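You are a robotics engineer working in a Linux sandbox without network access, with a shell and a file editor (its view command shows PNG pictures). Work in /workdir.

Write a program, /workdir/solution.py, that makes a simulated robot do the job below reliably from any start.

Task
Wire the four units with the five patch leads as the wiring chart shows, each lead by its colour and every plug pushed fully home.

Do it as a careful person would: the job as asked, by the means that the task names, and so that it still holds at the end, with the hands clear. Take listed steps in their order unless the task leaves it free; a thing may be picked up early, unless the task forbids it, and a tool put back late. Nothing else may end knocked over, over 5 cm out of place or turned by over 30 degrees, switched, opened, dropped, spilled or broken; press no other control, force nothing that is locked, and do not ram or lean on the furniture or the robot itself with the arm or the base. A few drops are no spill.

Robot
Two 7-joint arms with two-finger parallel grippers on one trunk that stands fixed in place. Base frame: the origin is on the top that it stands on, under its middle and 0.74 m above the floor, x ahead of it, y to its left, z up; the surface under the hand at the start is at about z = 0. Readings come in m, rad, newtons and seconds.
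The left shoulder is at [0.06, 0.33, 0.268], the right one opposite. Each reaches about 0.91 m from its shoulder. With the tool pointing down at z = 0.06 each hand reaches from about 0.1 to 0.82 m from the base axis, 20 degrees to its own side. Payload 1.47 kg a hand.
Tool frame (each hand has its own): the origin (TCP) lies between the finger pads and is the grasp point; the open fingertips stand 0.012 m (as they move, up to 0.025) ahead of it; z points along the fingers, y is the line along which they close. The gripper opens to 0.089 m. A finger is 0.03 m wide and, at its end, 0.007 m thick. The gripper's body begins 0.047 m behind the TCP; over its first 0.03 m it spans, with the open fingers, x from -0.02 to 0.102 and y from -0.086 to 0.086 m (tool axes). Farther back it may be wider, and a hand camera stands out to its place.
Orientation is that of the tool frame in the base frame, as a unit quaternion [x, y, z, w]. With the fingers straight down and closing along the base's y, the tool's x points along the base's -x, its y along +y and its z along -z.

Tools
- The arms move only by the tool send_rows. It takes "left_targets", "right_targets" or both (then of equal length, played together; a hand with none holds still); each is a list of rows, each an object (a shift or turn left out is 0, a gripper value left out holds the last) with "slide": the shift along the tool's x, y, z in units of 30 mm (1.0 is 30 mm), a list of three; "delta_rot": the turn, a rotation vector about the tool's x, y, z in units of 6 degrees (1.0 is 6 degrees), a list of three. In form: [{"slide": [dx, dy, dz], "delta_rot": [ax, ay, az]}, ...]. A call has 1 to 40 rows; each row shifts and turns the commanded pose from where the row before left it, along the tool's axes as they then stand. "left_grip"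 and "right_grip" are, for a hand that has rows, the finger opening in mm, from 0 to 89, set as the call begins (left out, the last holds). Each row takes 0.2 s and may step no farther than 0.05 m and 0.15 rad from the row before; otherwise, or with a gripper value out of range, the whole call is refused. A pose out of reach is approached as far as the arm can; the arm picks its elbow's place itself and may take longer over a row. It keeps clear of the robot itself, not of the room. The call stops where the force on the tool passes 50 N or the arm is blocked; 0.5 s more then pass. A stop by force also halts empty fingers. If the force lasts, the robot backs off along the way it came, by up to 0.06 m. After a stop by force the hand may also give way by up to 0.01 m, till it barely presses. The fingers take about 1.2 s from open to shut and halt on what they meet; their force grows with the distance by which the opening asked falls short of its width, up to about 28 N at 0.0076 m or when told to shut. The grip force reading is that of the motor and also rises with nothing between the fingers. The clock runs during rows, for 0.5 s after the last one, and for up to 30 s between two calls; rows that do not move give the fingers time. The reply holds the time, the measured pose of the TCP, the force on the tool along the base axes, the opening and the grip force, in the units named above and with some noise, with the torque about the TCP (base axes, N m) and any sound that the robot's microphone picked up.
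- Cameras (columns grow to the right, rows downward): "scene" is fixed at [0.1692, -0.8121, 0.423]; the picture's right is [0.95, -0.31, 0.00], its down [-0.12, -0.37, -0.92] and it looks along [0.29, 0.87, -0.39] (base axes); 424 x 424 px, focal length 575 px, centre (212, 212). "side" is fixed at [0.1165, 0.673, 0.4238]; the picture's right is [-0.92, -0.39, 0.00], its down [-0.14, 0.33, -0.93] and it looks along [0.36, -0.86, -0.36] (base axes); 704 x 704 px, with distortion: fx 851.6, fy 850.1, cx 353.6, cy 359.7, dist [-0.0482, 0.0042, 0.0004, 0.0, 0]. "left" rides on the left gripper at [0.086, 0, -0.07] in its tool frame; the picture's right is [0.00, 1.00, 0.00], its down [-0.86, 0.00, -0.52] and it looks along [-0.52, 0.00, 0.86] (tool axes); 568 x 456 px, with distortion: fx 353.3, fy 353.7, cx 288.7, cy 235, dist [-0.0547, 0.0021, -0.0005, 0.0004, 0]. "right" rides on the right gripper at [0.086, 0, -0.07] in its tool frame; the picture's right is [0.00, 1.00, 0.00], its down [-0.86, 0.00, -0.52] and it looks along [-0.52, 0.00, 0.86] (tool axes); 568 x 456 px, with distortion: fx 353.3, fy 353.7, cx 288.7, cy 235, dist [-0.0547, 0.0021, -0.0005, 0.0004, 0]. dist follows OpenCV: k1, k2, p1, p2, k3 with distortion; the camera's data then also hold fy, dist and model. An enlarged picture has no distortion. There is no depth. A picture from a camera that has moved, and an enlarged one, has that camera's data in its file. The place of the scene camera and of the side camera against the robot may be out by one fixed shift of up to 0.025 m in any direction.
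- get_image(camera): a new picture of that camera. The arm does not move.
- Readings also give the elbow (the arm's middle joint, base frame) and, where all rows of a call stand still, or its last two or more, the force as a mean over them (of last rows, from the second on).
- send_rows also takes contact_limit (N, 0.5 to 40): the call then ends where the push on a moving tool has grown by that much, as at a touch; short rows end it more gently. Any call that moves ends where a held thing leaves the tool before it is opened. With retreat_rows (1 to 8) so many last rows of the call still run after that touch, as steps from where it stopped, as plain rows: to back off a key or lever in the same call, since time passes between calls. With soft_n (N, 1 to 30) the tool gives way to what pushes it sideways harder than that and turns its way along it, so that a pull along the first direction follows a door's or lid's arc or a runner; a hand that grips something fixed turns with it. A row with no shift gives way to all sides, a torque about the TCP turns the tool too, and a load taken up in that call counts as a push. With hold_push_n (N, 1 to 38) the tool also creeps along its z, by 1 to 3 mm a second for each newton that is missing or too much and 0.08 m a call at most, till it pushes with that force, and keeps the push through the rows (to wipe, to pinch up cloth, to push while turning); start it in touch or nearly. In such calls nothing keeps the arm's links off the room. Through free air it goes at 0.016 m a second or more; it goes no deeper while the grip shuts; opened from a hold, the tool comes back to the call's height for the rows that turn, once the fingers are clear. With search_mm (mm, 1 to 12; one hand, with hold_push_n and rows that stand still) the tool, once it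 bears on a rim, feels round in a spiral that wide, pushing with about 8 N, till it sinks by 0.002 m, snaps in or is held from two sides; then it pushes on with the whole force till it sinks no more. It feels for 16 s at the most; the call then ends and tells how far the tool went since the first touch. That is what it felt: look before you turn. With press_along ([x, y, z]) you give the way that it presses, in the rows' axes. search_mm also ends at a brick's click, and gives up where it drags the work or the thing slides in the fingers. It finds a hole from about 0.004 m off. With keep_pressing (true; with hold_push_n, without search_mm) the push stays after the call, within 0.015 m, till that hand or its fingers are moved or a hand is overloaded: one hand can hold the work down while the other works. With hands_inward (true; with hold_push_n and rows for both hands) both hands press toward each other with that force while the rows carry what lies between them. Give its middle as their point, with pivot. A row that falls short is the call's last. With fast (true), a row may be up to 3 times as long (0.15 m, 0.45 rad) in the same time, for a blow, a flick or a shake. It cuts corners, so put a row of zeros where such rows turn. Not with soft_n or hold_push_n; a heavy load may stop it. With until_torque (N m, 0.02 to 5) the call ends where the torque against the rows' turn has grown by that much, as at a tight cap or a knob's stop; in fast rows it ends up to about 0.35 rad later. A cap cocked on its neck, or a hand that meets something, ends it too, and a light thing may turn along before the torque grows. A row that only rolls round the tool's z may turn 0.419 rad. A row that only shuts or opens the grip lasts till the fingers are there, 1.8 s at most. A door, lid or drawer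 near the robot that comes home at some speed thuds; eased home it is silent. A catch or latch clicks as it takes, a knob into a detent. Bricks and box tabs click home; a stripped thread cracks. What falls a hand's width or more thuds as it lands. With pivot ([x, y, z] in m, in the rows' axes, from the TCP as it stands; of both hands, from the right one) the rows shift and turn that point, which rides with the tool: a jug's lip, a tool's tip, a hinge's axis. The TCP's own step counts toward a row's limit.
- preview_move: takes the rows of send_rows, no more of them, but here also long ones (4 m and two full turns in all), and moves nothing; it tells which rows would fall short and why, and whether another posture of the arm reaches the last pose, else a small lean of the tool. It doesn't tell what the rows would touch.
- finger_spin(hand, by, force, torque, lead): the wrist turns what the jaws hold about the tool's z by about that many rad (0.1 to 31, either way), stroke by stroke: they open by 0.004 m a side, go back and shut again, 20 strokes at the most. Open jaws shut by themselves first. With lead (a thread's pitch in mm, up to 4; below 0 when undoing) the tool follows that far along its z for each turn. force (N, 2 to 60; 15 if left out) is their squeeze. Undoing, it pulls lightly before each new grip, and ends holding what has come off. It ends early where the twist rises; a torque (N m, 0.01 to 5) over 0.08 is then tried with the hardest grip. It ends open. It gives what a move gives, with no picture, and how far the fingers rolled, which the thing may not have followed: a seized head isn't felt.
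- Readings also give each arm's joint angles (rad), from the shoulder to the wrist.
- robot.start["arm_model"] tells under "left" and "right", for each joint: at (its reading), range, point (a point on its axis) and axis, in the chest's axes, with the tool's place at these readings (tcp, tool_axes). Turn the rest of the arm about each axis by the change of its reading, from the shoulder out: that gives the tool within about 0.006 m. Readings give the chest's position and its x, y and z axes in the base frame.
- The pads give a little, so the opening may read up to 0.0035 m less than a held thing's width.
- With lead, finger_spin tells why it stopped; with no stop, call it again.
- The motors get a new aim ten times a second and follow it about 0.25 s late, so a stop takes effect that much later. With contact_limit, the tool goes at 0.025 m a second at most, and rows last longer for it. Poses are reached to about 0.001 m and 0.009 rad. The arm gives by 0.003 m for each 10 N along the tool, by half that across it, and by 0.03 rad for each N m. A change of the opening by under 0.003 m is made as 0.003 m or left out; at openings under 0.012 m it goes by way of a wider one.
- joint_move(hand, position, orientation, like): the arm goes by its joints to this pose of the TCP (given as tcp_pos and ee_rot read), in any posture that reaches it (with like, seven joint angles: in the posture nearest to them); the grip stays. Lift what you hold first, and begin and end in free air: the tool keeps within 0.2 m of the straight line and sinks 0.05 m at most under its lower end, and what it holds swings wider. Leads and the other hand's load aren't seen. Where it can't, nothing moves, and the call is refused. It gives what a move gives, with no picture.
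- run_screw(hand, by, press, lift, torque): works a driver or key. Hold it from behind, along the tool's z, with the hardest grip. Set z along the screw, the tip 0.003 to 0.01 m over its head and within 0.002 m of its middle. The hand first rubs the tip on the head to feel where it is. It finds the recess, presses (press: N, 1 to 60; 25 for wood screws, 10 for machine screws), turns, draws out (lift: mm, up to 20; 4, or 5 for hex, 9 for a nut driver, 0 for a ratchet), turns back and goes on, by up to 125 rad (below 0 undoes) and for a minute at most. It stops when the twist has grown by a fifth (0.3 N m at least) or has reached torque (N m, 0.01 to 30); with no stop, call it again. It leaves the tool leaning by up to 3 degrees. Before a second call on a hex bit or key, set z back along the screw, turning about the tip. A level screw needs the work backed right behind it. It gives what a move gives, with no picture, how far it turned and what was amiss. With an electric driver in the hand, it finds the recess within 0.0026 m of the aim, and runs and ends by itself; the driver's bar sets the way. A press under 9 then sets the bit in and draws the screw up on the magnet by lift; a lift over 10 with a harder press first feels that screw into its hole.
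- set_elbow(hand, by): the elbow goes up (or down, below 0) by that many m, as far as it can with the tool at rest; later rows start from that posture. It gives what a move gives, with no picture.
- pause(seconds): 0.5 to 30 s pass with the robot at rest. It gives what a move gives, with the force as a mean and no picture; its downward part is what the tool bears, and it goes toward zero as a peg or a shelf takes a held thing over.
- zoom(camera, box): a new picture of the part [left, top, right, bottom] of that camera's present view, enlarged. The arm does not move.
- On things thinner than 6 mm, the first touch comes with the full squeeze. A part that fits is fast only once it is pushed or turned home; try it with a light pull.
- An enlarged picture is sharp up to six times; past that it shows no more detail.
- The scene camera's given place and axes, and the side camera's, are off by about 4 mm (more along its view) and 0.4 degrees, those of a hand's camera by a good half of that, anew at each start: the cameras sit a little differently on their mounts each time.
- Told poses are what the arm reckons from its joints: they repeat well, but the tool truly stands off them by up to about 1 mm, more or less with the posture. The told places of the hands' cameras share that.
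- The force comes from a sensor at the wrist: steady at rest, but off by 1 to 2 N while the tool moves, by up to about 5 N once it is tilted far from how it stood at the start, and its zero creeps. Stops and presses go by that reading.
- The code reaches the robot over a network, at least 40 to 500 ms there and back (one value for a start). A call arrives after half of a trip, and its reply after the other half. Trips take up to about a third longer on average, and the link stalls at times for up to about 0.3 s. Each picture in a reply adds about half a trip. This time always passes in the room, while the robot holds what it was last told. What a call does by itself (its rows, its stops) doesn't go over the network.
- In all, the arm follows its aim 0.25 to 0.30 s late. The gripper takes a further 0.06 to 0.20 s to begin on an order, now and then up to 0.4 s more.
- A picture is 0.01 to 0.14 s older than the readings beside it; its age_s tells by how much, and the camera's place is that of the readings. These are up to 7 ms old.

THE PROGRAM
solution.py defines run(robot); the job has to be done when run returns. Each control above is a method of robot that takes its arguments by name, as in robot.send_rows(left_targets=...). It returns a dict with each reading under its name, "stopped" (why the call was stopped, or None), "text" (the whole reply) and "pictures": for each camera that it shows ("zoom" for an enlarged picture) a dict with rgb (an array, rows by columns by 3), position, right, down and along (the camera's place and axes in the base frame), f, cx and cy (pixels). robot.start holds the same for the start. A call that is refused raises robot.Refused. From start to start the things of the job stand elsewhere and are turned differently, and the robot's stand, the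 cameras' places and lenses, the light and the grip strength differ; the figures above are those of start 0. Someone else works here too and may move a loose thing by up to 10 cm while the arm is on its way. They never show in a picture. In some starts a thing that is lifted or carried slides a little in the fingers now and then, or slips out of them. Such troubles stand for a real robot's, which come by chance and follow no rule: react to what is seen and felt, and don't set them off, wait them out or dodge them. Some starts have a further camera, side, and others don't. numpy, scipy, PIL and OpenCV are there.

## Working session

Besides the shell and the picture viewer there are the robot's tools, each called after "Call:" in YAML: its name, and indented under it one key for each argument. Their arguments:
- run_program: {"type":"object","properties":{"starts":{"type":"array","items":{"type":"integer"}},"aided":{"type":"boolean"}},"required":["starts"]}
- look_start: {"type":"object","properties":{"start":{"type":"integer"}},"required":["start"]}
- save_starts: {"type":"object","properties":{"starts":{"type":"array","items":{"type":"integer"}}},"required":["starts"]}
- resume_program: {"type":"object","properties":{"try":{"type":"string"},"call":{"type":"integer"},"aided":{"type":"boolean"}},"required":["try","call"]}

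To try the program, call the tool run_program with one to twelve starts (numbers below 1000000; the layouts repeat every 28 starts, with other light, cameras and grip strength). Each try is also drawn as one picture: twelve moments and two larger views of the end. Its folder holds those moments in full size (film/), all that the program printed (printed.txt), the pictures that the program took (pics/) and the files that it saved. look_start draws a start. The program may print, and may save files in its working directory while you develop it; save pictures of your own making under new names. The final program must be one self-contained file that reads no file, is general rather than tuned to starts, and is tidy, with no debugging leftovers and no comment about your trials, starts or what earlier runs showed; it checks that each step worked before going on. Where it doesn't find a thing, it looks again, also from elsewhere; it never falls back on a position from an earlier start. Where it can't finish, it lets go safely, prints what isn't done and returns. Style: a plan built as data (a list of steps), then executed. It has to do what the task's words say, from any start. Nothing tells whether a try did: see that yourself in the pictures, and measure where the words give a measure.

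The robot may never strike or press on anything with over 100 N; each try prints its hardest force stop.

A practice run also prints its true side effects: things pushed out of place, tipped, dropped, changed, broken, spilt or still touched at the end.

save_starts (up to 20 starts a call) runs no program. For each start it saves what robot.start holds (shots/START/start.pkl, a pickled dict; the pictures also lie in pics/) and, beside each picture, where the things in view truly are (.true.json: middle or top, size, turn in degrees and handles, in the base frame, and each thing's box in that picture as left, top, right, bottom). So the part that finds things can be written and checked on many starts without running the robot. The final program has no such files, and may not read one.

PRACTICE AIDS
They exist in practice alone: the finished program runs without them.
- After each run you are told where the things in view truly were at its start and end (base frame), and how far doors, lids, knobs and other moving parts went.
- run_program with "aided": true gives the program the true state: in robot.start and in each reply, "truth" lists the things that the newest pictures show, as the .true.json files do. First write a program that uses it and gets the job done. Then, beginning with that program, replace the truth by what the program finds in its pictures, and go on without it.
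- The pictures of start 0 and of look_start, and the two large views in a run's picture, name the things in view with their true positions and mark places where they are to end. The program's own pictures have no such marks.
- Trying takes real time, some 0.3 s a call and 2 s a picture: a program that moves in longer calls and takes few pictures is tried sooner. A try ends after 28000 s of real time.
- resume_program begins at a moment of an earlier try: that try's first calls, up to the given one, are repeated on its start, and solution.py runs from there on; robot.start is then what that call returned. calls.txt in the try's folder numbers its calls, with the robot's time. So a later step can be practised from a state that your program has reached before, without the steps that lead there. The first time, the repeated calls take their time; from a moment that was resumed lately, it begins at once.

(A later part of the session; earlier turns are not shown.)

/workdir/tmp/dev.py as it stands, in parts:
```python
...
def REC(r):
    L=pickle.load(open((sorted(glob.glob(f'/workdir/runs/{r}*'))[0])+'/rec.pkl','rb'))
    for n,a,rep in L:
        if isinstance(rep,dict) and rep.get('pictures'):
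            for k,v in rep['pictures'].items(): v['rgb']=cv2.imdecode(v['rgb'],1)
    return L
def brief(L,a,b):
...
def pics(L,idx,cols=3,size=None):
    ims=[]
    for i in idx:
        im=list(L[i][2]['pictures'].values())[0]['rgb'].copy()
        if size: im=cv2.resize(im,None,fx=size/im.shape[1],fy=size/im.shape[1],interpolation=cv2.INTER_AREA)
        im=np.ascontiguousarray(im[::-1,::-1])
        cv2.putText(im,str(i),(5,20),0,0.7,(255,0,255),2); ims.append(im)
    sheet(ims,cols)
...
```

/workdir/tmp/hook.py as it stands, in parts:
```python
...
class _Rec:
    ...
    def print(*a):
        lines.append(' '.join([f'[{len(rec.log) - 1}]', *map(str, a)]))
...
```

```bash
cd /workdir && cat src/10_vision.py && cat tmp/hook.py && cat tmp/dev.py
```

```text
"""Wire the four units with the five patch leads as the wiring chart shows.

The hands' cameras find the sockets, read the chart and find the plugs. From these a plan is built, one
step for each lead. Each plug is taken from above, measured in the fingers, pushed home and checked.
"""
import copy
import itertools
from collections import Counter, deque
from dataclasses import dataclass, field, replace
from functools import partial

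import cv2
import numpy as np
from scipy.ndimage import gaussian_filter1d, map_coordinates
from scipy.optimize import least_squares
from scipy.signal import find_peaks
from scipy.spatial.transform import Rotation

MM = 1e-3
DEG = np.pi / 180
UP = np.array([0.0, 0.0, 1.0])
SIDE = {"left": 1, "right": -1}

# The labels of pixels: a lead's colour (by its hue in degrees), dark, plain or hidden.
HUES = {"red": (-14, 10), "orange": (15, 36), "yellow": (44, 66), "green": (115, 160), "blue": (205, 240)}
COLOURS = list(HUES)
DARK = len(COLOURS)
PLAIN = DARK + 1
HIDDEN = -1

# A lead. A plug's frame lies in the middle of its body, with x along the pin.
BODY_HALF = np.array([13.0, 7.0, 7.0]) * MM
BODY_ROUND = 2.5 * MM
BODY_DIAGONAL = 19.5 * MM
PIN_LENGTH = 14 * MM
BOOT_END = -23 * MM
BOOT_RADII = (4.45 * MM, 2.8 * MM)
CORD_RADIUS = 2 * MM
CORD_LENGTH = 0.36

# The units.
SOCKET_HEIGHT = 36 * MM
RING_RADIUS = 2.5 * MM
UNIT_HEIGHT = 58 * MM
UNIT_DEPTH = 75 * MM
UNIT_MARGIN = 31 * MM

# The gripper, in the tool frame.
CAMERA_MOUNT = np.array([0.0854, 0.0, -0.0696])
CAMERA_AXES = np.array([[0.0, 1.0, 0.0], [-0.8561, 0.0, -0.5168], [-0.5168, 0.0, 0.8561]])
FINGER_HALF = 15 * MM
OPEN_TIP = 11.3 * MM
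SHUT_TIP = 25.2 * MM


class Trouble(Exception):
    """A step did not work."""


# ---------------------------------------------------------------- geometry

def unit(v):
    return v / np.linalg.norm(v, axis=-1, keepdims=True)


def wrap(angle):
    return (angle + np.pi) % (2 * np.pi) - np.pi


def turn(axis, angle):
    return Rotation.from_euler(axis, angle).as_matrix()


def heading(yaw):
    return np.stack([np.cos(yaw), np.sin(yaw), np.zeros_like(yaw)], -1)


def grid(*axes):
    return np.stack(np.meshgrid(*axes, indexing="ij"), -1).reshape(-1, len(axes))


def apart(a, b):
    """The level distance between points."""
    return np.linalg.norm((np.asarray(a) - b)[..., :2], axis=-1)


@dataclass(eq=False)
class Pose:
    p: np.ndarray
    R: np.ndarray

    def __matmul__(self, other):
        return Pose(self.p + self.R @ other.p, self.R @ other.R)

    def inverse(self):
        return Pose(-self.R.T @ self.p, self.R.T)

    def apply(self, points):
        return np.asarray(points) @ self.R.T + self.p

    def shifted(self, shift):
        return Pose(self.p + shift, self.R)

    def at_height(self, z):
        return self.shifted((z - self.p[2]) * UP)

    def level(self):
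        return level_pose(self.p, self.yaw)

    def nudged(self, change):
        """This pose, shifted and turned along its own axes."""
        return self @ Pose(np.asarray(change[:3], float), Rotation.from_rotvec(change[3:]).as_matrix())

    @property
    def yaw(self):
        return np.arctan2(-self.R[0, 1], self.R[1, 1])

    @property
    def tilt(self):
        """Of a tool: how far its fingers lean forward."""
        return np.arctan2(self.R[:, 2] @ heading(self.yaw), -self.R[2, 2])


def level_pose(p, yaw):
    return Pose(np.array(p, float), turn("z", yaw))


def tool_pose(p, yaw=0.0, tilt=0.0):
    """The tool pointing down with its camera behind it, headed along yaw, its fingers leaning forward by tilt."""
    return Pose(np.array(p, float), turn("z", yaw) @ turn("y", np.pi - tilt))


def body_points():
    around = np.unique(unit(grid(*[np.linspace(0, 1, 3)] * 3)[1:]).round(6), axis=0)
    corner = BODY_HALF - BODY_ROUND + BODY_ROUND * around
    return np.vstack([corner * signs for signs in itertools.product((-1, 1), repeat=3)])


def ring_points(x, radius, count=16):
    angle = np.arange(count) * 2 * np.pi / count
    return np.c_[np.full(count, x), radius * np.cos(angle), radius * np.sin(angle)]


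BODY = body_points()
ROLLED_BODY = BODY @ turn("x", 45 * DEG)
BOOT = np.vstack([ring_points(-BODY_HALF[0], BOOT_RADII[0]), ring_points(BOOT_END, BOOT_RADII[1])])
PIN_TIP = np.array([BODY_HALF[0] + PIN_LENGTH, 0, 0])


# ---------------------------------------------------------------- pictures

def table_colour(rgb):
    pixels = rgb.reshape(-1, 3)[::7].astype(np.float32)
    high, low = pixels.max(1), pixels.min(1)
    pale = (high - low < 0.36 * high) & (high > 0.5 * np.percentile(high, 95))
    return np.median(pixels[pale] if pale.any() else pixels, axis=0) + 1e-3


def sample(image, pixels):
    if image.ndim == 3:
        return np.stack([sample(image[..., channel], pixels) for channel in range(3)], -1)
    return map_coordinates(image, [pixels[..., 1], pixels[..., 0]], order=1, mode="nearest")


def disc(radius):
    return cv2.getStructuringElement(cv2.MORPH_ELLIPSE, (2 * radius + 1,) * 2)


class View:
    """A picture from a hand's camera, balanced on the table's colour, with a label for each pixel."""

    def __init__(self, picture, tcp, mount, white=None):
        u, _, vt = np.linalg.svd(np.array([picture[axis] for axis in ("right", "down", "along")], float))
        self.R = u @ vt
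        self.tool = Pose(np.array(tcp, float), self.R.T @ CAMERA_AXES)
        self.p = self.tool.apply(mount)
        self.f = np.array([picture["f"], picture.get("fy", picture["f"])], float)
        self.centre = np.array([picture["cx"], picture["cy"]], float)
        self.dist = np.array(picture.get("dist", np.zeros(5)), float)
        self.white = table_colour(picture["rgb"]) if white is None else white
        self.rgb = cv2.GaussianBlur((picture["rgb"] / self.white).astype(np.float32), (0, 0), 0.6)
        hue, saturation, self.value = cv2.split(cv2.cvtColor(self.rgb, cv2.COLOR_RGB2HSV))
        self.paleness = self.rgb.min(2)
        hue = (hue + 60) % 360 - 60
        vivid = (saturation > 0.42) & (self.value * saturation > 0.17)
        self.labels = np.where(self.value < 0.42, DARK, PLAIN).astype(np.int8)
        for index, (low, high) in enumerate(HUES.values()):
            self.labels[vivid & (hue > low) & (hue < high)] = index

    def project(self, points):
        local = (np.asarray(points) - self.p) @ self.R.T
        xy = np.clip(local[..., :2] / np.maximum(local[..., 2:], 1e-3), -1.5, 1.5)
        x, y = xy[..., 0], xy[..., 1]
        k1, k2, p1, p2, k3 = self.dist
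        r2 = x * x + y * y
        radial = 1 + r2 * (k1 + r2 * (k2 + r2 * k3))
        bent = np.stack([x * radial + 2 * p1 * x * y + p2 * (r2 + 2 * x * x),
                         y * radial + p1 * (r2 + 2 * y * y) + 2 * p2 * x * y], -1)
        return bent * self.f + self.centre

    def back_project(self, pixels, z):
        """The points at this height that these pixels show."""
        matrix = np.array([[self.f[0], 0, self.centre[0]], [0, self.f[1], self.centre[1]], [0, 0, 1]])
        xy = cv2.undistortPoints(np.asarray(pixels, float).reshape(-1, 1, 2), matrix, self.dist)[:, 0]
        rays = np.c_[xy, np.ones(len(xy))] @ self.R
        return self.p + rays * (z - self.p[2]) / np.minimum(rays[:, 2:], -1e-3)

    def scale(self, point):
        """Pixels per metre at that point."""
        return self.f[0] / max((point - self.p) @ self.R[2], 0.01)

    def label_of(self, pixels):
        u, v = np.rint(pixels[..., 0]).astype(int), np.rint(pixels[..., 1]).astype(int)
        height, width = self.labels.shape
        inside = (u >= 0) & (u < width) & (v >= 0) & (v < height)
        return np.where(inside, self.labels[np.clip(v, 0, height - 1), np.clip(u, 0, width - 1)], HIDDEN)

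    def label_at(self, points):
        return self.label_of(self.project(points))

    def mask(self, colour):
        """The pixels of this colour, without the thin fringes where two other colours meet."""
        return cv2.morphologyEx((self.labels == COLOURS.index(colour)).astype(np.uint8), cv2.MORPH_OPEN, disc(1))

    def without(self, pixels):
        view = copy.copy(self)
        view.labels = np.where(pixels, HIDDEN, self.labels).astype(np.int8)
        return view

    def only(self, colour):
        """This view without what the other leads cover."""
        others = cv2.dilate(sum(self.mask(other) for other in COLOURS if other != colour), disc(1))
        return self.without((others > 0) & (self.labels != COLOURS.index(colour)))

    def hull(self, points):
        return cv2.convexHull(self.project(points).astype(np.float32))

    def covered(self, points):
        """The pixels that the convex solid with these corners covers."""
        corners = np.rint(self.hull(points)).astype(np.int32)
        return cv2.fillConvexPoly(np.zeros(self.labels.shape, np.uint8), corners, 1) > 0

    def hide(self, points):
        self.labels[self.covered(points)] = HIDDEN

    def hide_fingers(self, opening):
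        tip = SHUT_TIP if opening < 0.06 else OPEN_TIP + 2 * MM
        across = (-FINGER_HALF - MM, FINGER_HALF + MM)
        for side in (-1, 1):
            pad = grid(across, side * (opening / 2 + np.array([-MM, 15 * MM])), (tip + MM, tip - 42 * MM))
            link = grid(across, side * (opening / 2 + np.array([0, 55 * MM])), [tip - 70 * MM])
            self.hide(self.tool.apply(pad))
            self.hide(self.tool.apply(np.vstack([pad[1::2], link])))


def share(views, points, labels, unseen=0.0):
    """The part of these points (along the last axis but one) that shows any of the labels, where they are seen."""
    found = np.array([view.label_at(points) for view in views])
    seen = (found != HIDDEN).sum((0, -1))
    return np.where(seen > points.shape[-2] / 2, np.isin(found, labels).sum((0, -1)) / np.maximum(seen, 1), unseen)


def find_mount(pictures, opening):
    """Where a camera truly sits on its gripper, from the outlines of the open fingers in its pictures; or None."""
    picture = dict(pictures[0], rgb=np.max([each["rgb"] for each in pictures], axis=0))
    picture.update(zip(("right", "down", "along"), CAMERA_AXES))
    view = View(picture, np.zeros(3), CAMERA_MOUNT)
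    marks = []
    for side in (-1, 1):
        y = side * opening / 2
        marks += [([x, y, OPEN_TIP], [1, 0, 0], [0, 0, 1]) for x in np.linspace(-9, 10, 12) * MM]
        marks += [([-FINGER_HALF, y, z], [0, 0, 1], [-1, 0, 0]) for z in np.linspace(-18, 6, 16) * MM]
        marks += [([FINGER_HALF, y + side * out, OPEN_TIP], [0, 1, 0], [1, 0, 1])
                  for out in np.linspace(3.4, 5.6, 6) * MM]
    points, along, outward = (np.array(column, float) for column in zip(*marks))
    shift = np.zeros(3)
    for reach in (24, 8, 3):
        pixels = view.project(points - shift)
        normals = unit(view.project(points - shift + along * MM) - pixels)[:, ::-1] * [-1, 1]
        normals *= np.sign(((view.project(points - shift + outward * MM) - pixels) * normals).sum(1))[:, None]
        lines = pixels[:, None] + np.arange(-reach - 3, reach + 3.1, 0.25)[:, None] * normals[:, None]
        profiles = sample(view.value, lines)
        on_finger = np.maximum.accumulate(profiles, 1)[:, :-22] < 0.42
        rise = gaussian_filter1d(profiles, 3, axis=1, order=1)[:, 11:-11] * on_finger
        found = rise.max(1) > 0.012
        if found.mean() < 0.5:
            return None
        edges = lines[np.arange(len(lines)), rise.argmax(1) + 11]
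        fit = least_squares(lambda x: ((view.project(points - x * MM) - edges) * normals).sum(1)[found],
                            shift / MM, loss="cauchy", f_scale=0.5)
        shift = fit.x * MM
    return CAMERA_MOUNT + shift if np.median(abs(fit.fun)) < 0.7 else None



# ---- development hook
import pickle as _pickle, traceback as _tb, time as _time
np.set_printoptions(precision=3, suppress=True, linewidth=200, legacy='1.25')
_LIMIT = globals().get('_LIMIT', 1500)
class _Out(BaseException): pass
class _Rec:
    def __init__(s, robot):
        s._r = robot; s.Refused = robot.Refused; s.start = robot.start; s.log = [('start', {}, s._slim(robot.start))]
        s._t0 = robot.start['time_s']
    def _slim(s, rep):
        rep = dict(rep)
        if rep.get('pictures'): rep['pictures'] = {k: dict(v, rgb=cv2.imencode('.png', v['rgb'])[1]) for k, v in rep['pictures'].items()}
        return rep
    def __getattr__(s, name):
        def f(**a):
            try: rep = getattr(s._r, name)(**a)
            except s.Refused as e:
                s.log.append((name, a, str(e))); raise
            s.log.append((name, a, s._slim(rep)))
            if rep.get('time_s', 0) - s._t0 > _LIMIT or len(s.log) > 900: raise _Out()
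            return rep
        return f
_run = run
_print = print
def run(robot):
    global print
    rec = _Rec(robot); t = _time.time(); lines = []
    def print(*a):
        lines.append(' '.join([f'[{len(rec.log) - 1}]', *map(str, a)]))
    try: _run(rec)
    except _Out: print('OUT OF TIME')
    except Exception: print(_tb.format_exc())
    finally:
        _pickle.dump(rec.log, open('rec.pkl', 'wb')); print('real', round(_time.time() - t), 'cpu', round(_time.process_time()), 'pictures', sum(n in ('get_image', 'zoom') for n, _, _ in rec.log))
        open('log.txt', 'w').write('\n'.join(lines) + '\n'); _print(lines[-2][-300:]); _print(lines[-1])
import sys,glob,pickle,os,time
src=''.join(open(f).read() for f in sorted(glob.glob('/workdir/src/[1-8]*.py')))
exec(compile(src,'/workdir/tmp/all.py','exec')); open('/workdir/tmp/all.py','w').write(src)
np.set_printoptions(precision=2,suppress=True,linewidth=170)
def LOG(r): return pickle.load(open((sorted(glob.glob(f'/workdir/runs/{r}*'))[0])+'/log.pkl','rb'))
def toolpose(e,h=None):
    h=h or e['cam']; st=e['state']; return Pose(np.array(st[h+'_tcp_pos']),Rotation.from_quat(st[h+'_ee_rot']).as_matrix())
OFF={'left':np.array([-0.24,-0.84,-2.04])*MM,'right':np.array([-0.16,-0.48,-1.89])*MM}
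def V(e,white=None): return View(e['pic'],toolpose(e).p,CAMERA_MOUNT+OFF[e['cam']],white)
def draw(view,poses,sc=1,col=(255,255,255),pts=(),hid=False):
    im=np.clip(view.rgb*170,0,255).astype(np.uint8)
    if hid: im[view.labels==HIDDEN]=im[view.labels==HIDDEN]//2+np.array([60,0,60],np.uint8)
    im=cv2.resize(im,None,fx=sc,fy=sc,interpolation=cv2.INTER_CUBIC)
    for pose in poses:
        for sh in (BODY,BOOT):
            hull=cv2.convexHull(view.project(pose.apply(sh)).astype(np.float32))[:,0]
            cv2.polylines(im,[(((hull+0.5)*sc-0.5)*16).round().astype(np.int32)],True,col,1,cv2.LINE_AA,4)
        cv2.circle(im,tuple(int(k) for k in ((view.project(pose.apply(PIN_TIP))+0.5)*sc-0.5).round()),2,(255,0,255),-1)
    for p in pts: cv2.circle(im,tuple(int(k) for k in ((view.project(p)+0.5)*sc-0.5).round()),2,(0,255,255),-1)
    return im
def sheet(ims,cols,out='/workdir/tmp/a.png'):
    H=max(i.shape[0] for i in ims); W=max(i.shape[1] for i in ims)
    M=np.zeros(((len(ims)+cols-1)//cols*H,cols*W,3),np.uint8)
    for k,i in enumerate(ims): M[k//cols*H:k//cols*H+i.shape[0],k%cols*W:k%cols*W+i.shape[1]]=i
    cv2.imwrite(out,M[...,::-1])
def REC(r):
    L=pickle.load(open((sorted(glob.glob(f'/workdir/runs/{r}*'))[0])+'/rec.pkl','rb'))
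    for n,a,rep in L:
        if isinstance(rep,dict) and rep.get('pictures'):
            for k,v in rep['pictures'].items(): v['rgb']=cv2.imdecode(v['rgb'],1)
    return L
def brief(L,a,b):
    for i in range(a,min(b+1,len(L))):
        n,ar,rep=L[i]
        opts={k:(len(v) if 'targets' in k else v) for k,v in ar.items()}
        if isinstance(rep,str): print(i,n,opts,'REFUSED',rep); continue
        h=[x for x in SIDE if x+'_targets' in ar or ar.get('hand')==x]
        if h:
            h=h[0]; P=Pose(np.array(rep[h+'_tcp_pos']),Rotation.from_quat(rep[h+'_ee_rot']).as_matrix())
            print(i,round(rep['time_s'],1),opts,(P.p*1000).round(1),'yaw',round(P.yaw/DEG,1),'tilt',round(P.tilt/DEG,1),'F',rep[h+'_ft_force'],'w',round(rep[h+'_width']*1000,1),rep.get('heard') or '',(rep['stopped'] or '')[:70])
        else: print(i,n,ar)
def pics(L,idx,cols=3,size=None):
    ims=[]
    for i in idx:
        im=list(L[i][2]['pictures'].values())[0]['rgb'].copy()
        if size: im=cv2.resize(im,None,fx=size/im.shape[1],fy=size/im.shape[1],interpolation=cv2.INTER_AREA)
        im=np.ascontiguousarray(im[::-1,::-1])
        cv2.putText(im,str(i),(5,20),0,0.7,(255,0,255),2); ims.append(im)
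    sheet(ims,cols)
def RV(L,i,white=None,mount=None):
    n,a,rep=L[i]; h=a['camera']; pic=list(rep['pictures'].values())[0]
    j=i
    while not (isinstance(L[j][2],dict) and h+'_tcp_pos' in L[j][2]): j-=1
    v=View(pic,L[j][2][h+'_tcp_pos'],CAMERA_MOUNT+OFF[h] if mount is None else mount,white)
    if n=='get_image': v.hide_fingers(L[j][2][h+'_width'])
    return v
def PIC(r,i):
    fs=sorted(glob.glob(f'/workdir/runs/{r}/pics/*.png'))
    return fs
import re
def TXT(r):
    d=sorted(glob.glob(f'/workdir/runs/{r}*'))[0]
    return open(d+('/log.txt' if os.path.exists(d+'/log.txt') else '/printed.txt')).read()
def OPEN(r):
    """rec, rack; sets the mounts of that run"""
    txt=TXT(r)
    for h in SIDE: OFF[h]=np.array(re.search(h+r"': array\(\[(.*?)\]",txt)[1].split(','),float)*MM
    m=re.search(r'rack \[(.*?)\] \[(.*?)\]',txt); xs=np.array(m[1].split(),float)*MM; ys=np.array(m[2].split(),float)*MM
    return REC(r),Rack(np.c_[np.interp(-ys,-ys[[0,-1]],xs),ys,np.full(10,0.036)],0.0)
def VS(L,rack,idx):
    idx=[min((k for k,e in enumerate(L) if e[0]=='get_image'),key=lambda k:abs(k-i)) for i in idx]
    vs=[RV(L,i) for i in idx]
    for v in vs: v.hide(rack.solid())
    return vs
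def fmt(ps): return ','.join(f'({p.p[0]*1000:.0f} {p.p[1]*1000:.0f} {p.p[2]*1000:.1f} {p.yaw/DEG:.0f})' for p in ps)
```

```bash
cd /workdir && sed -n 272,292p src/40_job.py; cat tmp/ed.py; cat tmp/pp.py; cat tmp/ortho.py; ls runs | tail -30; grep -n "unplug" -B8 -A3 runs/023_start90/log.txt | head -60
```

```text
        own = labels == COLOURS.index(colour)
        return cords[own], cords[~own], loose, fixed[apart(fixed, 0) < 0.15]

    def off_middle(self, colour, points):
        """About how far these points of a loose lead's cord are from its middle."""
        ends = [plug.p for plug in self.loose[colour]] or [points[points[:, 0].argmax()]]
        return abs(np.min([apart(points, end) for end in ends], axis=0) - LEG)

    def best_pinch(self, colour, shunned):
        """Look closely at the middle of a loose lead. Returns a hand, and a stretch of the cord and a grasp for it."""
        points = cord_points(self.views, colour)
        points = points[[self.best_hand(level_pose(point, 0)) is not None for point in points] & (self.rack.depth(points) < 0)]
        if not len(points):
            raise Trouble(f"the {colour} cord is not seen")
        place = level_pose(points[self.off_middle(colour, points).argmin()] * [1, 1, 0], 0)
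        self.arms.use(self.nearest_hand(place.p))
        self.note_plugs(self.look_closely(place.p))
        things = [place.apply(points) for points in self.surroundings(colour, place, AROUND_CORD)]
        costs = {}
        for stretch, opening in itertools.product(stretches(things[0]), (NARROW, SLIT)):
            if hand := self.best_hand(stretch):
def sub(f,a,b,n=1):
    s=open(f).read(); assert s.count(a)>=1,(f,a); assert n!=1 or s.count(a)==1,(f,a,s.count(a)); open(f,'w').write(s.replace(a,b))
V='src/10_vision.py'; F='src/20_find.py'; A='src/30_arms.py'; G='src/35_grasp.py'; J='src/40_job.py'; M='src/90_main.py'
# pp.py cols size run:idx ...
import sys,cv2,numpy as np,pickle
cols=int(sys.argv[1]); size=int(sys.argv[2]); ims=[]; cur=None
for t in sys.argv[3:]:
    r,k=t.split(':')
    if r!=cur: L=pickle.load(open(f'/workdir/runs/{r.replace("_","_start")}/rec.pkl','rb')); cur=r
    fs=[i for i,e in enumerate(L) if e[0] in('get_image','zoom')]
    for k in k.split(','):
        i=min(fs,key=lambda j:abs(j-int(k)))
        im=cv2.imdecode(list(L[i][2]['pictures'].values())[0]['rgb'],1)[...,::-1]; im=cv2.resize(im,None,fx=size/max(im.shape[:2]),fy=size/max(im.shape[:2]),interpolation=cv2.INTER_AREA)
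        im=im[::-1,::-1]
        im=np.ascontiguousarray(im[:int(size*456/568)]); im=np.clip(im*(150/np.percentile(im,70)),0,255).astype(np.uint8); cv2.putText(im,f'{r}:{i}',(5,20),0,0.6,(255,0,255),2); ims.append(im)
H=max(i.shape[0] for i in ims); W=max(i.shape[1] for i in ims)
M=np.zeros(((len(ims)+cols-1)//cols*H,cols*W,3),np.uint8)
for k,i in enumerate(ims): M[k//cols*H:k//cols*H+i.shape[0],k%cols*W:k%cols*W+i.shape[1]]=i
cv2.imwrite('/workdir/tmp/a.png',M)
exec(open('/workdir/tmp/dev.py').read())
def ortho(views,x0=0.02,x1=0.52,y0=-0.45,y1=0.38,res=0.0012):
    xs=np.arange(x1,x0,-res); ys=np.arange(y1,y0,-res)
    P=np.stack(np.meshgrid(xs,ys,indexing='ij'),-1); P=np.dstack([P,np.full(P.shape[:2],0.004)])
    out=np.zeros(P.shape,np.float32); best=np.full(P.shape[:2],9.)
    for v in views:
        px=v.project(P); ok=v.label_of(px)!=HIDDEN
        d=np.where(ok,apart(P,v.p),9); m=d<best
        im=cv2.remap(v.rgb,px[...,0].astype(np.float32),px[...,1].astype(np.float32),cv2.INTER_LINEAR)
        out[m]=im[m]; best[m]=d[m]
    return np.clip(out*190,0,255).astype(np.uint8)
def latest():
    D={}
    for d in sorted(glob.glob('/workdir/runs/0*')):
        if os.path.exists(d+'/rec.pkl') and os.path.exists(d+'/log.txt') and re.search(r'\] order',open(d+'/log.txt').read()):
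            D[int(d.split('start')[1])%28]=os.path.basename(d)
    return D
def survey_views(r):
    T=open(f'/workdir/runs/{r}/log.txt').read()
    a=int(re.search(r'\[(\d+)\] == find_leads',T)[1]); b=int(re.search(r'\[(\d+)\] order',T)[1])
    m=re.search(r"mounts \{'right': array\((.*?)\), 'left': array\((.*?)\)\}",T)
    M={'right':np.array(eval(m[1]))*MM,'left':np.array(eval(m[2]))*MM}
    L=pickle.load(open(f'/workdir/runs/{r}/rec.pkl','rb'))[:b+1]
    for n,_,rep in L[a:]:
        if isinstance(rep,dict) and rep.get('pictures'):
            for k,v in rep['pictures'].items(): v['rgb']=cv2.imdecode(v['rgb'],1)
    return [RV(L,i,mount=CAMERA_MOUNT+M[L[i][1]['camera']]) for i in range(a,b+1) if L[i][0]=='get_image'],re.search(r'order (.*)',T)[1]
if __name__=='__main__':
    D=latest(); ims=[]
    for k in map(int,sys.argv[2:]):
        views,o=survey_views(D[k]); im=ortho(views)
        o=re.sub(r'(\w)(range|reen|ed|ellow|lue) ',r'\1',o).replace("'","")
        cv2.putText(im,f'{k}: {o}',(5,im.shape[0]-8),0,0.6,(255,0,255),2); ims.append(im)
    sheet(ims,int(sys.argv[1]))
021_start38
021_start43
021_start44
021_start49
021_start54
021_start8
022_start56
022_start57
022_start58
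022_start59
022_start62
022_start63
022_start68
022_start69
022_start70
022_start73
022_start75
022_start76
023_start101
023_start103
023_start104
023_start84
023_start85
023_start86
023_start87
023_start90
023_start91
023_start96
023_start97
023_start98
175-[381]   socket 1 [ 0.7 -0.1  0.1] [1.0, 0.73, 0.58]
176-[381]   check 1 left -0.28
177-[383]   socket 2 [-4.5 -0.2 -0.2] [1.0, 1.0, 0.81]
178-[383]   check 2 left -0.34
179-[385]   socket 3 [ 0.8 -0.5  0.1] [1.0, 1.0, 0.63]
180-[385]   check 3 left 0.2
181-[387]   socket 6 [ 0.9 -1.1 -0.1] [1.0, 1.0, 0.6]
182-[387]   check 6 left -0.16
183:[387] == unplug  1 855.7
184-[390]   shut 13.9 [0.  0.3 0. ]
185-[393] lay down at [290.  66.   7.] 0.015
186-[396] == clear_place green 1 885.4
```

```bash
cd /workdir && grep -n "unplug" -B22 -A3 runs/023_start98/log.txt | head -60; python3 tmp/ortho.py 4 0 1 2 3 10 11 20 21
```

```text
180-[404]   socket 7 [0.2 0.3 0.1] [1.0, 1.0, 0.62]
181-[404] == check  1 800.7
182-[406]   socket 3 [0.3 0.2 0.1] [1.0, 1.0, 0.57]
183-[406]   check 3 right -0.2
184-[408]   socket 4 [ 0.3  0.2 -0.1] [1.0, 1.0, 0.46]
185-[408]   check 4 right -0.04
186-[410]   socket 5 [ 0.2  0.1 -0. ] [1.0, 0.78, 0.67]
187-[410]   check 5 right 0.13
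188-[412]   socket 7 [0.3 0.2 0. ] [1.0, 1.0, 0.6]
189-[412]   check 7 right 0.13
190-[414]   socket 8 [ 0.3  0.2 -0. ] [1.0, 1.0, 0.6]
191-[414]   check 8 right 0.06
192-[416]   socket 9 [-4.8  0.5 -0.1] [1.0, 1.0, 0.74]
193-[416]   check 9 right -0.23
194-[419]   socket 0 [ 0.8  0.3 -0. ] [1.0, 1.0, 0.58]
195-[419]   check 0 left -0.13
196-[421]   socket 1 [ 0.5  0.3 -0.1] [1.0, 1.0, 0.5]
197-[421]   check 1 left 0.01
198-[423]   socket 2 [ 0.4 -0.2 -0.2] [1.0, 1.0, 0.49]
199-[423]   check 2 left -0.27
200-[425]   socket 6 [ 1.1 -0.2 -0.1] [1.0, 1.0, 0.44]
201-[425]   check 6 left 0.45
202:[425] == unplug  1 825.5
203-[429]   shut 14.0 [-0.3 -1.7 -0.1]
204-[432] lay down at [ 340. -284.    7.] 0.012
205-[435] == clear_place red 1 857.8
```

View /workdir/tmp/a.png

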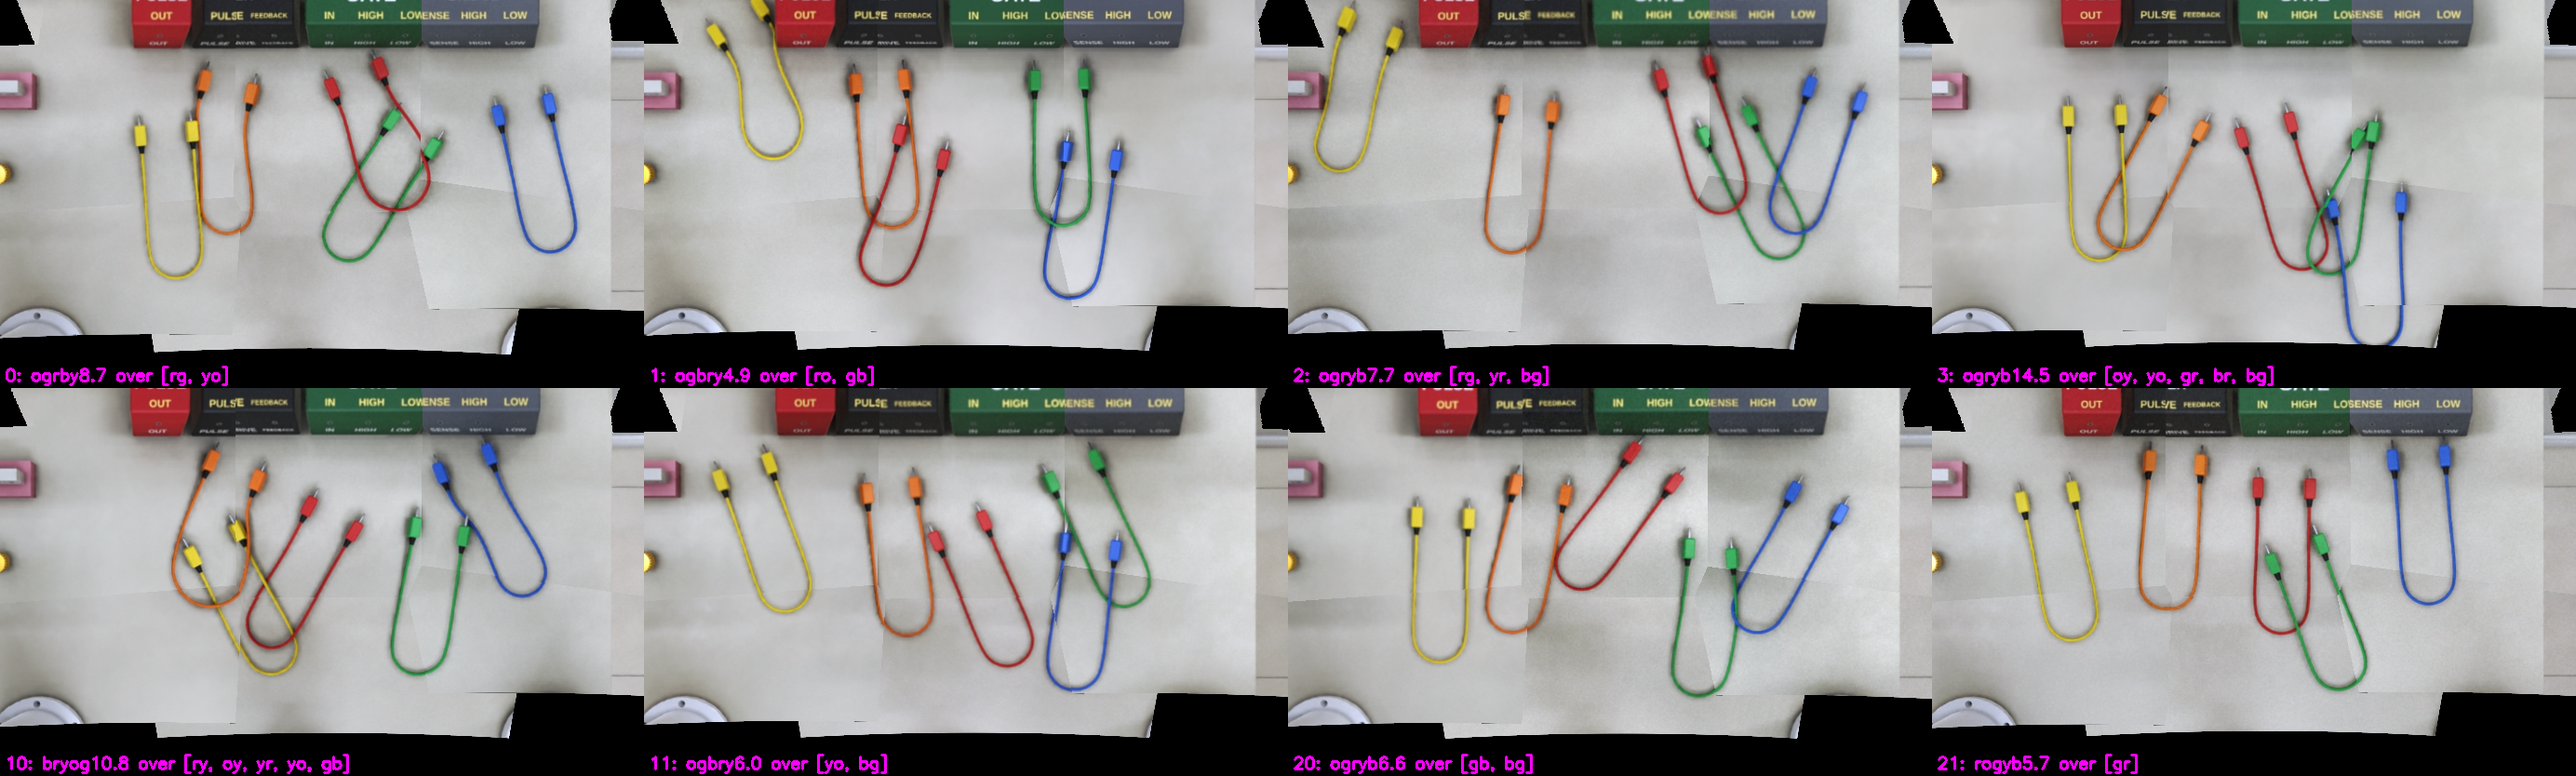

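```bash
cd /workdir && grep -n "socket 2 " -B14 runs/023_start90/log.txt | head -40; echo; grep -n "socket 9 " -B14 runs/023_start98/log.txt | head -30
```

```text
36-[92] == clear_place green 1 180.9
37-[98] loose r(336 -64 6 26)(367 -123 6 28) y(378 225 7 0)(380 291 7 1) g(259 -61 6 5)(266 -142 6 0) b(357 -262 7 19)(383 -322 4 21)
38-[98] == plug_in green 1 192.0
39-[102] loose r(367 -122 6 27)(336 -64 6 26) y(378 225 7 0)(380 291 7 1) g(266 -142 6 -0)(259 -61 6 5) b(357 -262 6 20)(383 -322 4 21)
40-[104] take green [259.2 -60.7   6.2] 5 pitch 1 again [ 0.3  0.5 -0. ] 0.98
41-[104]   grasp [6.0, 22.0, 1.5] entry [0, 0]  0.00 plain 0.00
42-[106]   shut 13.9 [0.  0.  0.1]
43-[108] aim [-6.9 -0.  19.7] pitch 0.1 ring [-0.3 -0.4  0. ] 0.38
44-[110]   entered 3.6 [-10.4   0.2  -1.3] [-2.4 -0.3 -3.4] 
45-[111]   pushed 21 left 4.5 [ 0.2  0.1 -0.9] None stopped in row 10 
46-[112]   pushed 26 left 3.7 [ 1.6 -0.8 -4.3] None stopped in row 10 
47-[113]   pushed 31 left -5.6 [-26.1   3.    4.8] None 
48-[116]   leant 11 left -5.6 [-12.9   0.1  -1.3] None
49-[120]   leant 1 left -5.3 [-2.5  1.5  0.1] None
50:[123]   socket 2 [-4.2 -0.1 -0.2] [1.0, 1.0, 0.75]
--
163-[368]   socket 4 [ 1.  -0.1 -0.1] [0.97, 0.67, 0.5]
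164-[368]   check 4 right -0.12
165-[370]   socket 5 [ 0.8  0.6 -0.1] [0.93, 0.93, 0.61]
166-[370]   check 5 right -0.16
167-[372]   socket 7 [ 0.6 -0.6  0.1] [0.93, 0.93, 0.61]
168-[372]   check 7 right 0.03
169-[374]   socket 8 [ 0.6 -0.4  0. ] [0.93, 0.93, 0.57]
170-[374]   check 8 right 0.05
171-[376]   socket 9 [ 0.9  0.5 -0.1] [0.93, 0.97, 0.58]
172-[376]   check 9 right 0.37
173-[379]   socket 0 [1.2 0.  0.1] [0.93, 0.68, 0.56]
174-[379]   check 0 left -0.24
175-[381]   socket 1 [ 0.7 -0.1  0.1] [1.0, 0.73, 0.58]
176-[381]   check 1 left -0.28
177:[383]   socket 2 [-4.5 -0.2 -0.2] [1.0, 1.0, 0.81]
--
183-[387] == unplug  1 855.7
184-[390]   shut 13.9 [0.  0.3 0. ]
185-[393] lay down at [290.  66.   7.] 0.015
186-[396] == clear_place green 1 885.4
187-[396] == plug_in green 1 885.4
188-[400] loose g(298 77 6 40)
189-[402] take green [297.9  76.9   6.1] 40 pitch 1 again [ 0.4  0.  -0. ] 0.96
190-[402]   grasp [6.0, 22.0, 1.5] entry [0, 0]  0.00 plain 0.00

114-[256] lay down at [ 240. -184.    7.] 0.104
115-[259] == plug_in red 2 490.3
116-[263] loose r(248 9 6 36)(240 -184 7 -0) y(493 291 7 -6)(487 228 7 -4)
117-[267] loose r(255 -185 7 -21)(248 9 6 36) y(493 291 7 -6)(487 228 7 -4)
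118-[269] take red [ 254.7 -185.4    6.9] -21 pitch -0 again [ 0.   0.3 -0. ] 1.00
119-[269]   grasp [14.0, 22.0, 1.5] entry [0, 0]  0.06 plain 0.17
120-[271]   shut 14.0 [0.  0.  0.1]
121-[273] aim [-14.3   0.   19.6] pitch -0.2 ring [-1.   0.1  0. ] 0.25
122-[275]   entered 4.8 [-9.2 -0.  -0.2] [-3.   1.2 -0.6] 
123-[276]   pushed 21 left 2.7 [-0.1  0.9 -4.1] None stopped in row 11 
124-[277]   pushed 26 left 2.4 [ 1.3  0.7 -5.1] None stopped in row 9 (
125-[278]   pushed 31 left -4.7 [-28.6  -0.8   6.7] None 
126-[282]   leant 11 left -4.5 [-9.3  0.7 -5.5] None
127-[285]   leant 1 left -4.3 [-2.7 -0.8 -1.9] None
128:[288]   socket 9 [-4.6  0.5 -0.1] [1.0, 1.0, 0.82]
--
178-[399]   leant 11 left -1.7 [-9.2  0.4 -0.4] None
179-[401]   leant 1 left -1.6 [-2.6  0.5 -2.4] None
180-[404]   socket 7 [0.2 0.3 0.1] [1.0, 1.0, 0.62]
181-[404] == check  1 800.7
182-[406]   socket 3 [0.3 0.2 0.1] [1.0, 1.0, 0.57]
183-[406]   check 3 right -0.2
184-[408]   socket 4 [ 0.3  0.2 -0.1] [1.0, 1.0, 0.46]
185-[408]   check 4 right -0.04
186-[410]   socket 5 [ 0.2  0.1 -0. ] [1.0, 0.78, 0.67]
187-[410]   check 5 right 0.13
188-[412]   socket 7 [0.3 0.2 0. ] [1.0, 1.0, 0.6]
189-[412]   check 7 right 0.13
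190-[414]   socket 8 [ 0.3  0.2 -0. ] [1.0, 1.0, 0.6]
191-[414]   check 8 right 0.06
```

```bash
cd /workdir && python3 - <<'E'
exec(open('tmp/dev.py').read())
L=REC('023_start90')
brief(L,106,123)
for i in (111,112,113): print(L[i][2]['text'][:900]); print()
pics(L,[108,123],2)
E
grep -h "pushed" runs/023_*/log.txt runs/021_*/log.txt | awk '{print $3, ($0 ~ /snap/) ? "snap":"none"}' | sort | uniq -c; grep -h "pushed" runs/023_*/log.txt runs/021_*/log.txt | grep -v snap
```

```text
106 208.7 {'left_targets': 1, 'left_grip': 0.0} [253.  -60.5  26.4] yaw 5.2 tilt 0.2 F [0.1, -0.1, -0.2] w 13.9  
107 223.8 {'left_targets': 23, 'contact_limit': 5} [368.1  63.8  54.8] yaw 0.0 tilt -0.5 F [0.0, -0.2, -0.4] w 13.9  
108 zoom {'camera': 'left', 'box': [189, 230, 389, 430]}
109 225.9 {'left_targets': 3, 'contact_limit': 5} [371.6  63.7  55.9] yaw 0.0 tilt 0.2 F [-0.1, -0.1, -0.3] w 13.9  
110 228.3 {'left_targets': 7, 'contact_limit': 7} [379.   64.   54.4] yaw -0.1 tilt -0.2 F [-2.5, -0.4, -3.7] w 13.9  
111 231.3 {'left_targets': 16, 'contact_limit': np.float64(18.599577664295435)} [384.9  64.   54.9] yaw -0.2 tilt -0.5 F [0.1, 0.0, -1.2] w 13.9  stopped in row 10 (left hand): the force on the tool changed by as muc
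112 234.3 {'left_targets': 14, 'contact_limit': np.float64(26.200141379918513)} [385.7  63.8  54.5] yaw -0.0 tilt -0.8 F [1.5, -0.9, -4.6] w 13.9  stopped in row 10 (left hand): the force on the tool changed by as muc
113 238.2 {'left_targets': 15, 'contact_limit': np.float64(32.59886575345016)} [395.   64.   52.4] yaw -0.3 tilt -1.3 F [-26.2, 2.9, 4.5] w 13.9  
114 240.0 {'left_targets': 4} [395.   64.1  52.3] yaw -0.5 tilt -1.0 F [-13.4, -2.2, -6.5] w 13.9  
115 241.5 {'left_targets': 3} [395.   64.1  52.3] yaw -0.5 tilt -1.0 F [-15.3, 1.0, -0.4] w 13.9  
116 242.8 {'left_targets': 2} [395.   64.2  52.3] yaw -0.5 tilt -1.0 F [-13.0, 0.0, -1.6] w 13.9  
117 244.3 {'left_targets': 3} [394.8  64.2  52.2] yaw -0.3 tilt -0.5 F [-4.1, -0.3, -3.7] w 13.9  
118 245.7 {'left_targets': 2} [394.8  64.2  52.1] yaw -0.2 tilt -0.5 F [-2.4, -1.3, -5.1] w 13.9  
119 247.1 {'left_targets': 2} [394.8  64.2  52.1] yaw -0.2 tilt -0.3 F [-5.0, 0.7, 0.7] w 13.9  
120 248.4 {'left_targets': 2} [394.7  64.1  52.1] yaw -0.1 tilt -0.2 F [-2.6, 1.4, -0.2] w 13.9  
121 249.9 {'left_targets': 1, 'left_grip': 22.0} [395.   63.1  52.6] yaw -0.1 tilt 0.2 F [-1.9, -1.5, -0.5] w 21.5  
122 252.2 {'left_targets': 7, 'left_grip': 22.0} [427.5  64.6 125.2] yaw 0.1 tilt -14.9 F [-0.1, 0.2, -0.3] w 22.1  
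123 get_image {'camera': 'left'}
time_s: 231.3
left_tcp_pos: [0.3849, 0.064, 0.0549]
left_ee_rot: [0.002, 1.0, 0.002, -0.004]
left_ft_force: [0.1, 0.0, -1.2]
left_moment: [0.01, 0.1, 0.02]
left_width: 0.0139
left_finger_force: 26.9
left_joint angles: [-1.55, -0.25, 2.255, 2.41, 0.346, 0.607, -2.714]
left_elbow: [0.0991, 0.2249, 0.5441]
right_tcp_pos: [0.2709, -0.3797, 0.2501]
right_ee_rot: [-0.003, 1.0, 0.001, 0.001]
right_ft_force: [-0.1, -0.1, 0.2]
right_moment: [0.01, -0.01, -0.01]
right_width: 0.0888
right_finger_force: 0.0
right_joint angles: [-1.993, 1.538, 2.456, 2.606, -0.749, 1.944, -2.353]
right_elbow: [-0.0289, -0.6101, 0.3181]
left joints allow a turn about the tool's z of: [0.349, -5.411]
chest position: [0.0001, -0.0001, 0.268]
chest axes: [[1.0, 0.0, 0.0], [0.0, 1.0, 0.0], [0.0, 0.0, 1.0]]
stopped in row 10 (left hand): the force on the tool changed by as much as was asked; the commanded pose now lies on 

time_s: 234.3
left_tcp_pos: [0.3857, 0.0638, 0.0545]
left_ee_rot: [0.0, 1.0, 0.002, -0.007]
left_ft_force: [1.5, -0.9, -4.6]
left_moment: [0.01, 0.2, 0.02]
left_width: 0.0139
left_finger_force: 26.9
left_joint angles: [-1.552, -0.257, 2.253, 2.403, 0.358, 0.618, -2.723]
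left_elbow: [0.0989, 0.2229, 0.543]
right_tcp_pos: [0.2709, -0.3797, 0.2501]
right_ee_rot: [-0.003, 1.0, 0.001, 0.001]
right_ft_force: [0.0, -0.1, 0.2]
right_moment: [0.01, 0.0, -0.01]
right_width: 0.0888
right_finger_force: 0.1
right_joint angles: [-1.993, 1.538, 2.456, 2.606, -0.749, 1.944, -2.353]
right_elbow: [-0.0289, -0.6101, 0.3181]
left joints allow a turn about the tool's z of: [0.349, -5.411]
chest position: [0.0001, -0.0001, 0.268]
chest axes: [[1.0, 0.0, -0.0001], [0.0, 1.0, 0.0], [0.0001, 0.0, 1.0]]
stopped in row 10 (left hand): the force on the tool changed by as much as was asked; the commanded pose now li

time_s: 238.2
left_tcp_pos: [0.395, 0.064, 0.0524]
left_ee_rot: [0.003, 1.0, 0.004, -0.011]
left_ft_force: [-26.2, 2.9, 4.5]
left_moment: [0.13, 0.21, 0.17]
left_width: 0.0139
left_finger_force: 27.2
left_joint angles: [-1.59, -0.297, 2.272, 2.365, 0.394, 0.642, -2.768]
left_elbow: [0.1021, 0.2131, 0.538]
right_tcp_pos: [0.2709, -0.3797, 0.2501]
right_ee_rot: [-0.003, 1.0, 0.001, 0.001]
right_ft_force: [0.0, -0.3, 0.3]
right_moment: [0.04, -0.01, -0.01]
right_width: 0.0888
right_finger_force: 0.0
right_joint angles: [-1.993, 1.538, 2.456, 2.606, -0.749, 1.944, -2.353]
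right_elbow: [-0.0289, -0.6101, 0.3181]
left joints allow a turn about the tool's z of: [0.349, -5.585]
chest position: [0.0001, -0.0001, 0.268]
chest axes: [[1.0, 0.0, 0.0001], [0.0, 1.0, 0.0], [-0.0001, 0.0, 1.0]]

     18 21 none
    222 21 snap
      9 26 none
      9 26 snap
      6 31 none
      1 31 snap
[405]   pushed 21 left -0.7 [-0.7  0.1 -0.1] None stopped in row 8 (
[406]   pushed 26 left -0.8 [-1.1  0.2  0.3] None stopped in row 10 
[407]   pushed 31 left -1.1 [-0.8  0.2  0.5] None stopped in row 12 
[620]   pushed 21 left -0.0 [-0.5 -0.5 -0.1] None stopped in row 8 (
[621]   pushed 26 left -4.2 [-1.2 -1.   0.3] None stopped in row 11 
[510]   pushed 21 left -1.0 [-0.1 -1.3  0.3] None stopped in row 10 
[511]   pushed 26 left -1.3 [-0.6 -0.8  0.1] None stopped in row 10 
[522]   pushed 21 left -0.2 [-0.4 -0.7  0.1] None stopped in row 10 
[523]   pushed 26 left -0.3 [-0.6  0.1  0.3] None stopped in row 11 
[524]   pushed 31 left -1.0 [-0.5  0.3  0.3] None stopped in row 13 
[111]   pushed 21 left 4.5 [ 0.2  0.1 -0.9] None stopped in row 10 
[112]   pushed 26 left 3.7 [ 1.6 -0.8 -4.3] None stopped in row 10 
[113]   pushed 31 left -5.6 [-26.1   3.    4.8] None 
[445]   pushed 21 left -0.4 [-0.4  0.4  0.4] None stopped in row 9 (
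[446]   pushed 26 left -0.6 [-0.4  0.7 -0.1] None stopped in row 10 
[447]   pushed 31 left -1.5 [-0.4  0.8 -0.2] None stopped in row 11 
[405]   pushed 21 left 3.4 [-1.  -0.5 -0.6] None stopped in row 8 (
[276]   pushed 21 left 2.7 [-0.1  0.9 -4.1] None stopped in row 11 
[277]   pushed 26 left 2.4 [ 1.3  0.7 -5.1] None stopped in row 9 (
[278]   pushed 31 left -4.7 [-28.6  -0.8   6.7] None 
[333]   pushed 21 left 3.2 [-1.2 -0.6  0. ] None stopped in row 8 (
[262]   pushed 21 left 1.7 [-1.4  0.6  0.4] None stopped in row 10 
[272]   pushed 21 left 9.9 [-0.4 -0.5  0.4] None stopped in row 7 (
[273]   pushed 26 left 8.8 [-0.2 -0.1  0. ] None stopped in row 10 
[151]   pushed 21 left 3.6 [-2.1  0.   0.4] None stopped in row 10 
[57]   pushed 21 left 3.4 [-0.9  0.1 -0.6] None stopped in row 8 (
[87]   pushed 21 left 5.9 [-1.2  0.1 -0.6] None stopped in row 7 (
[134]   pushed 21 left 3.8 [-1.3  0.3 -0.2] None stopped in row 8 (
[226]   pushed 21 left 3.9 [-1.4 -0.6 -0.2] None stopped in row 7 (
[246]   pushed 21 left 3.6 [-1.2 -0.2 -0.6] None stopped in row 9 (
[400]   pushed 21 left -0.6 [ 0.1 -0.8  0. ] None stopped in row 9 (
[401]   pushed 26 left -0.7 [-0.6 -0.8 -0.2] None stopped in row 9 (
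[402]   pushed 31 left -1.9 [ 0.1 -0.5 -0.1] None stopped in row 11 
```

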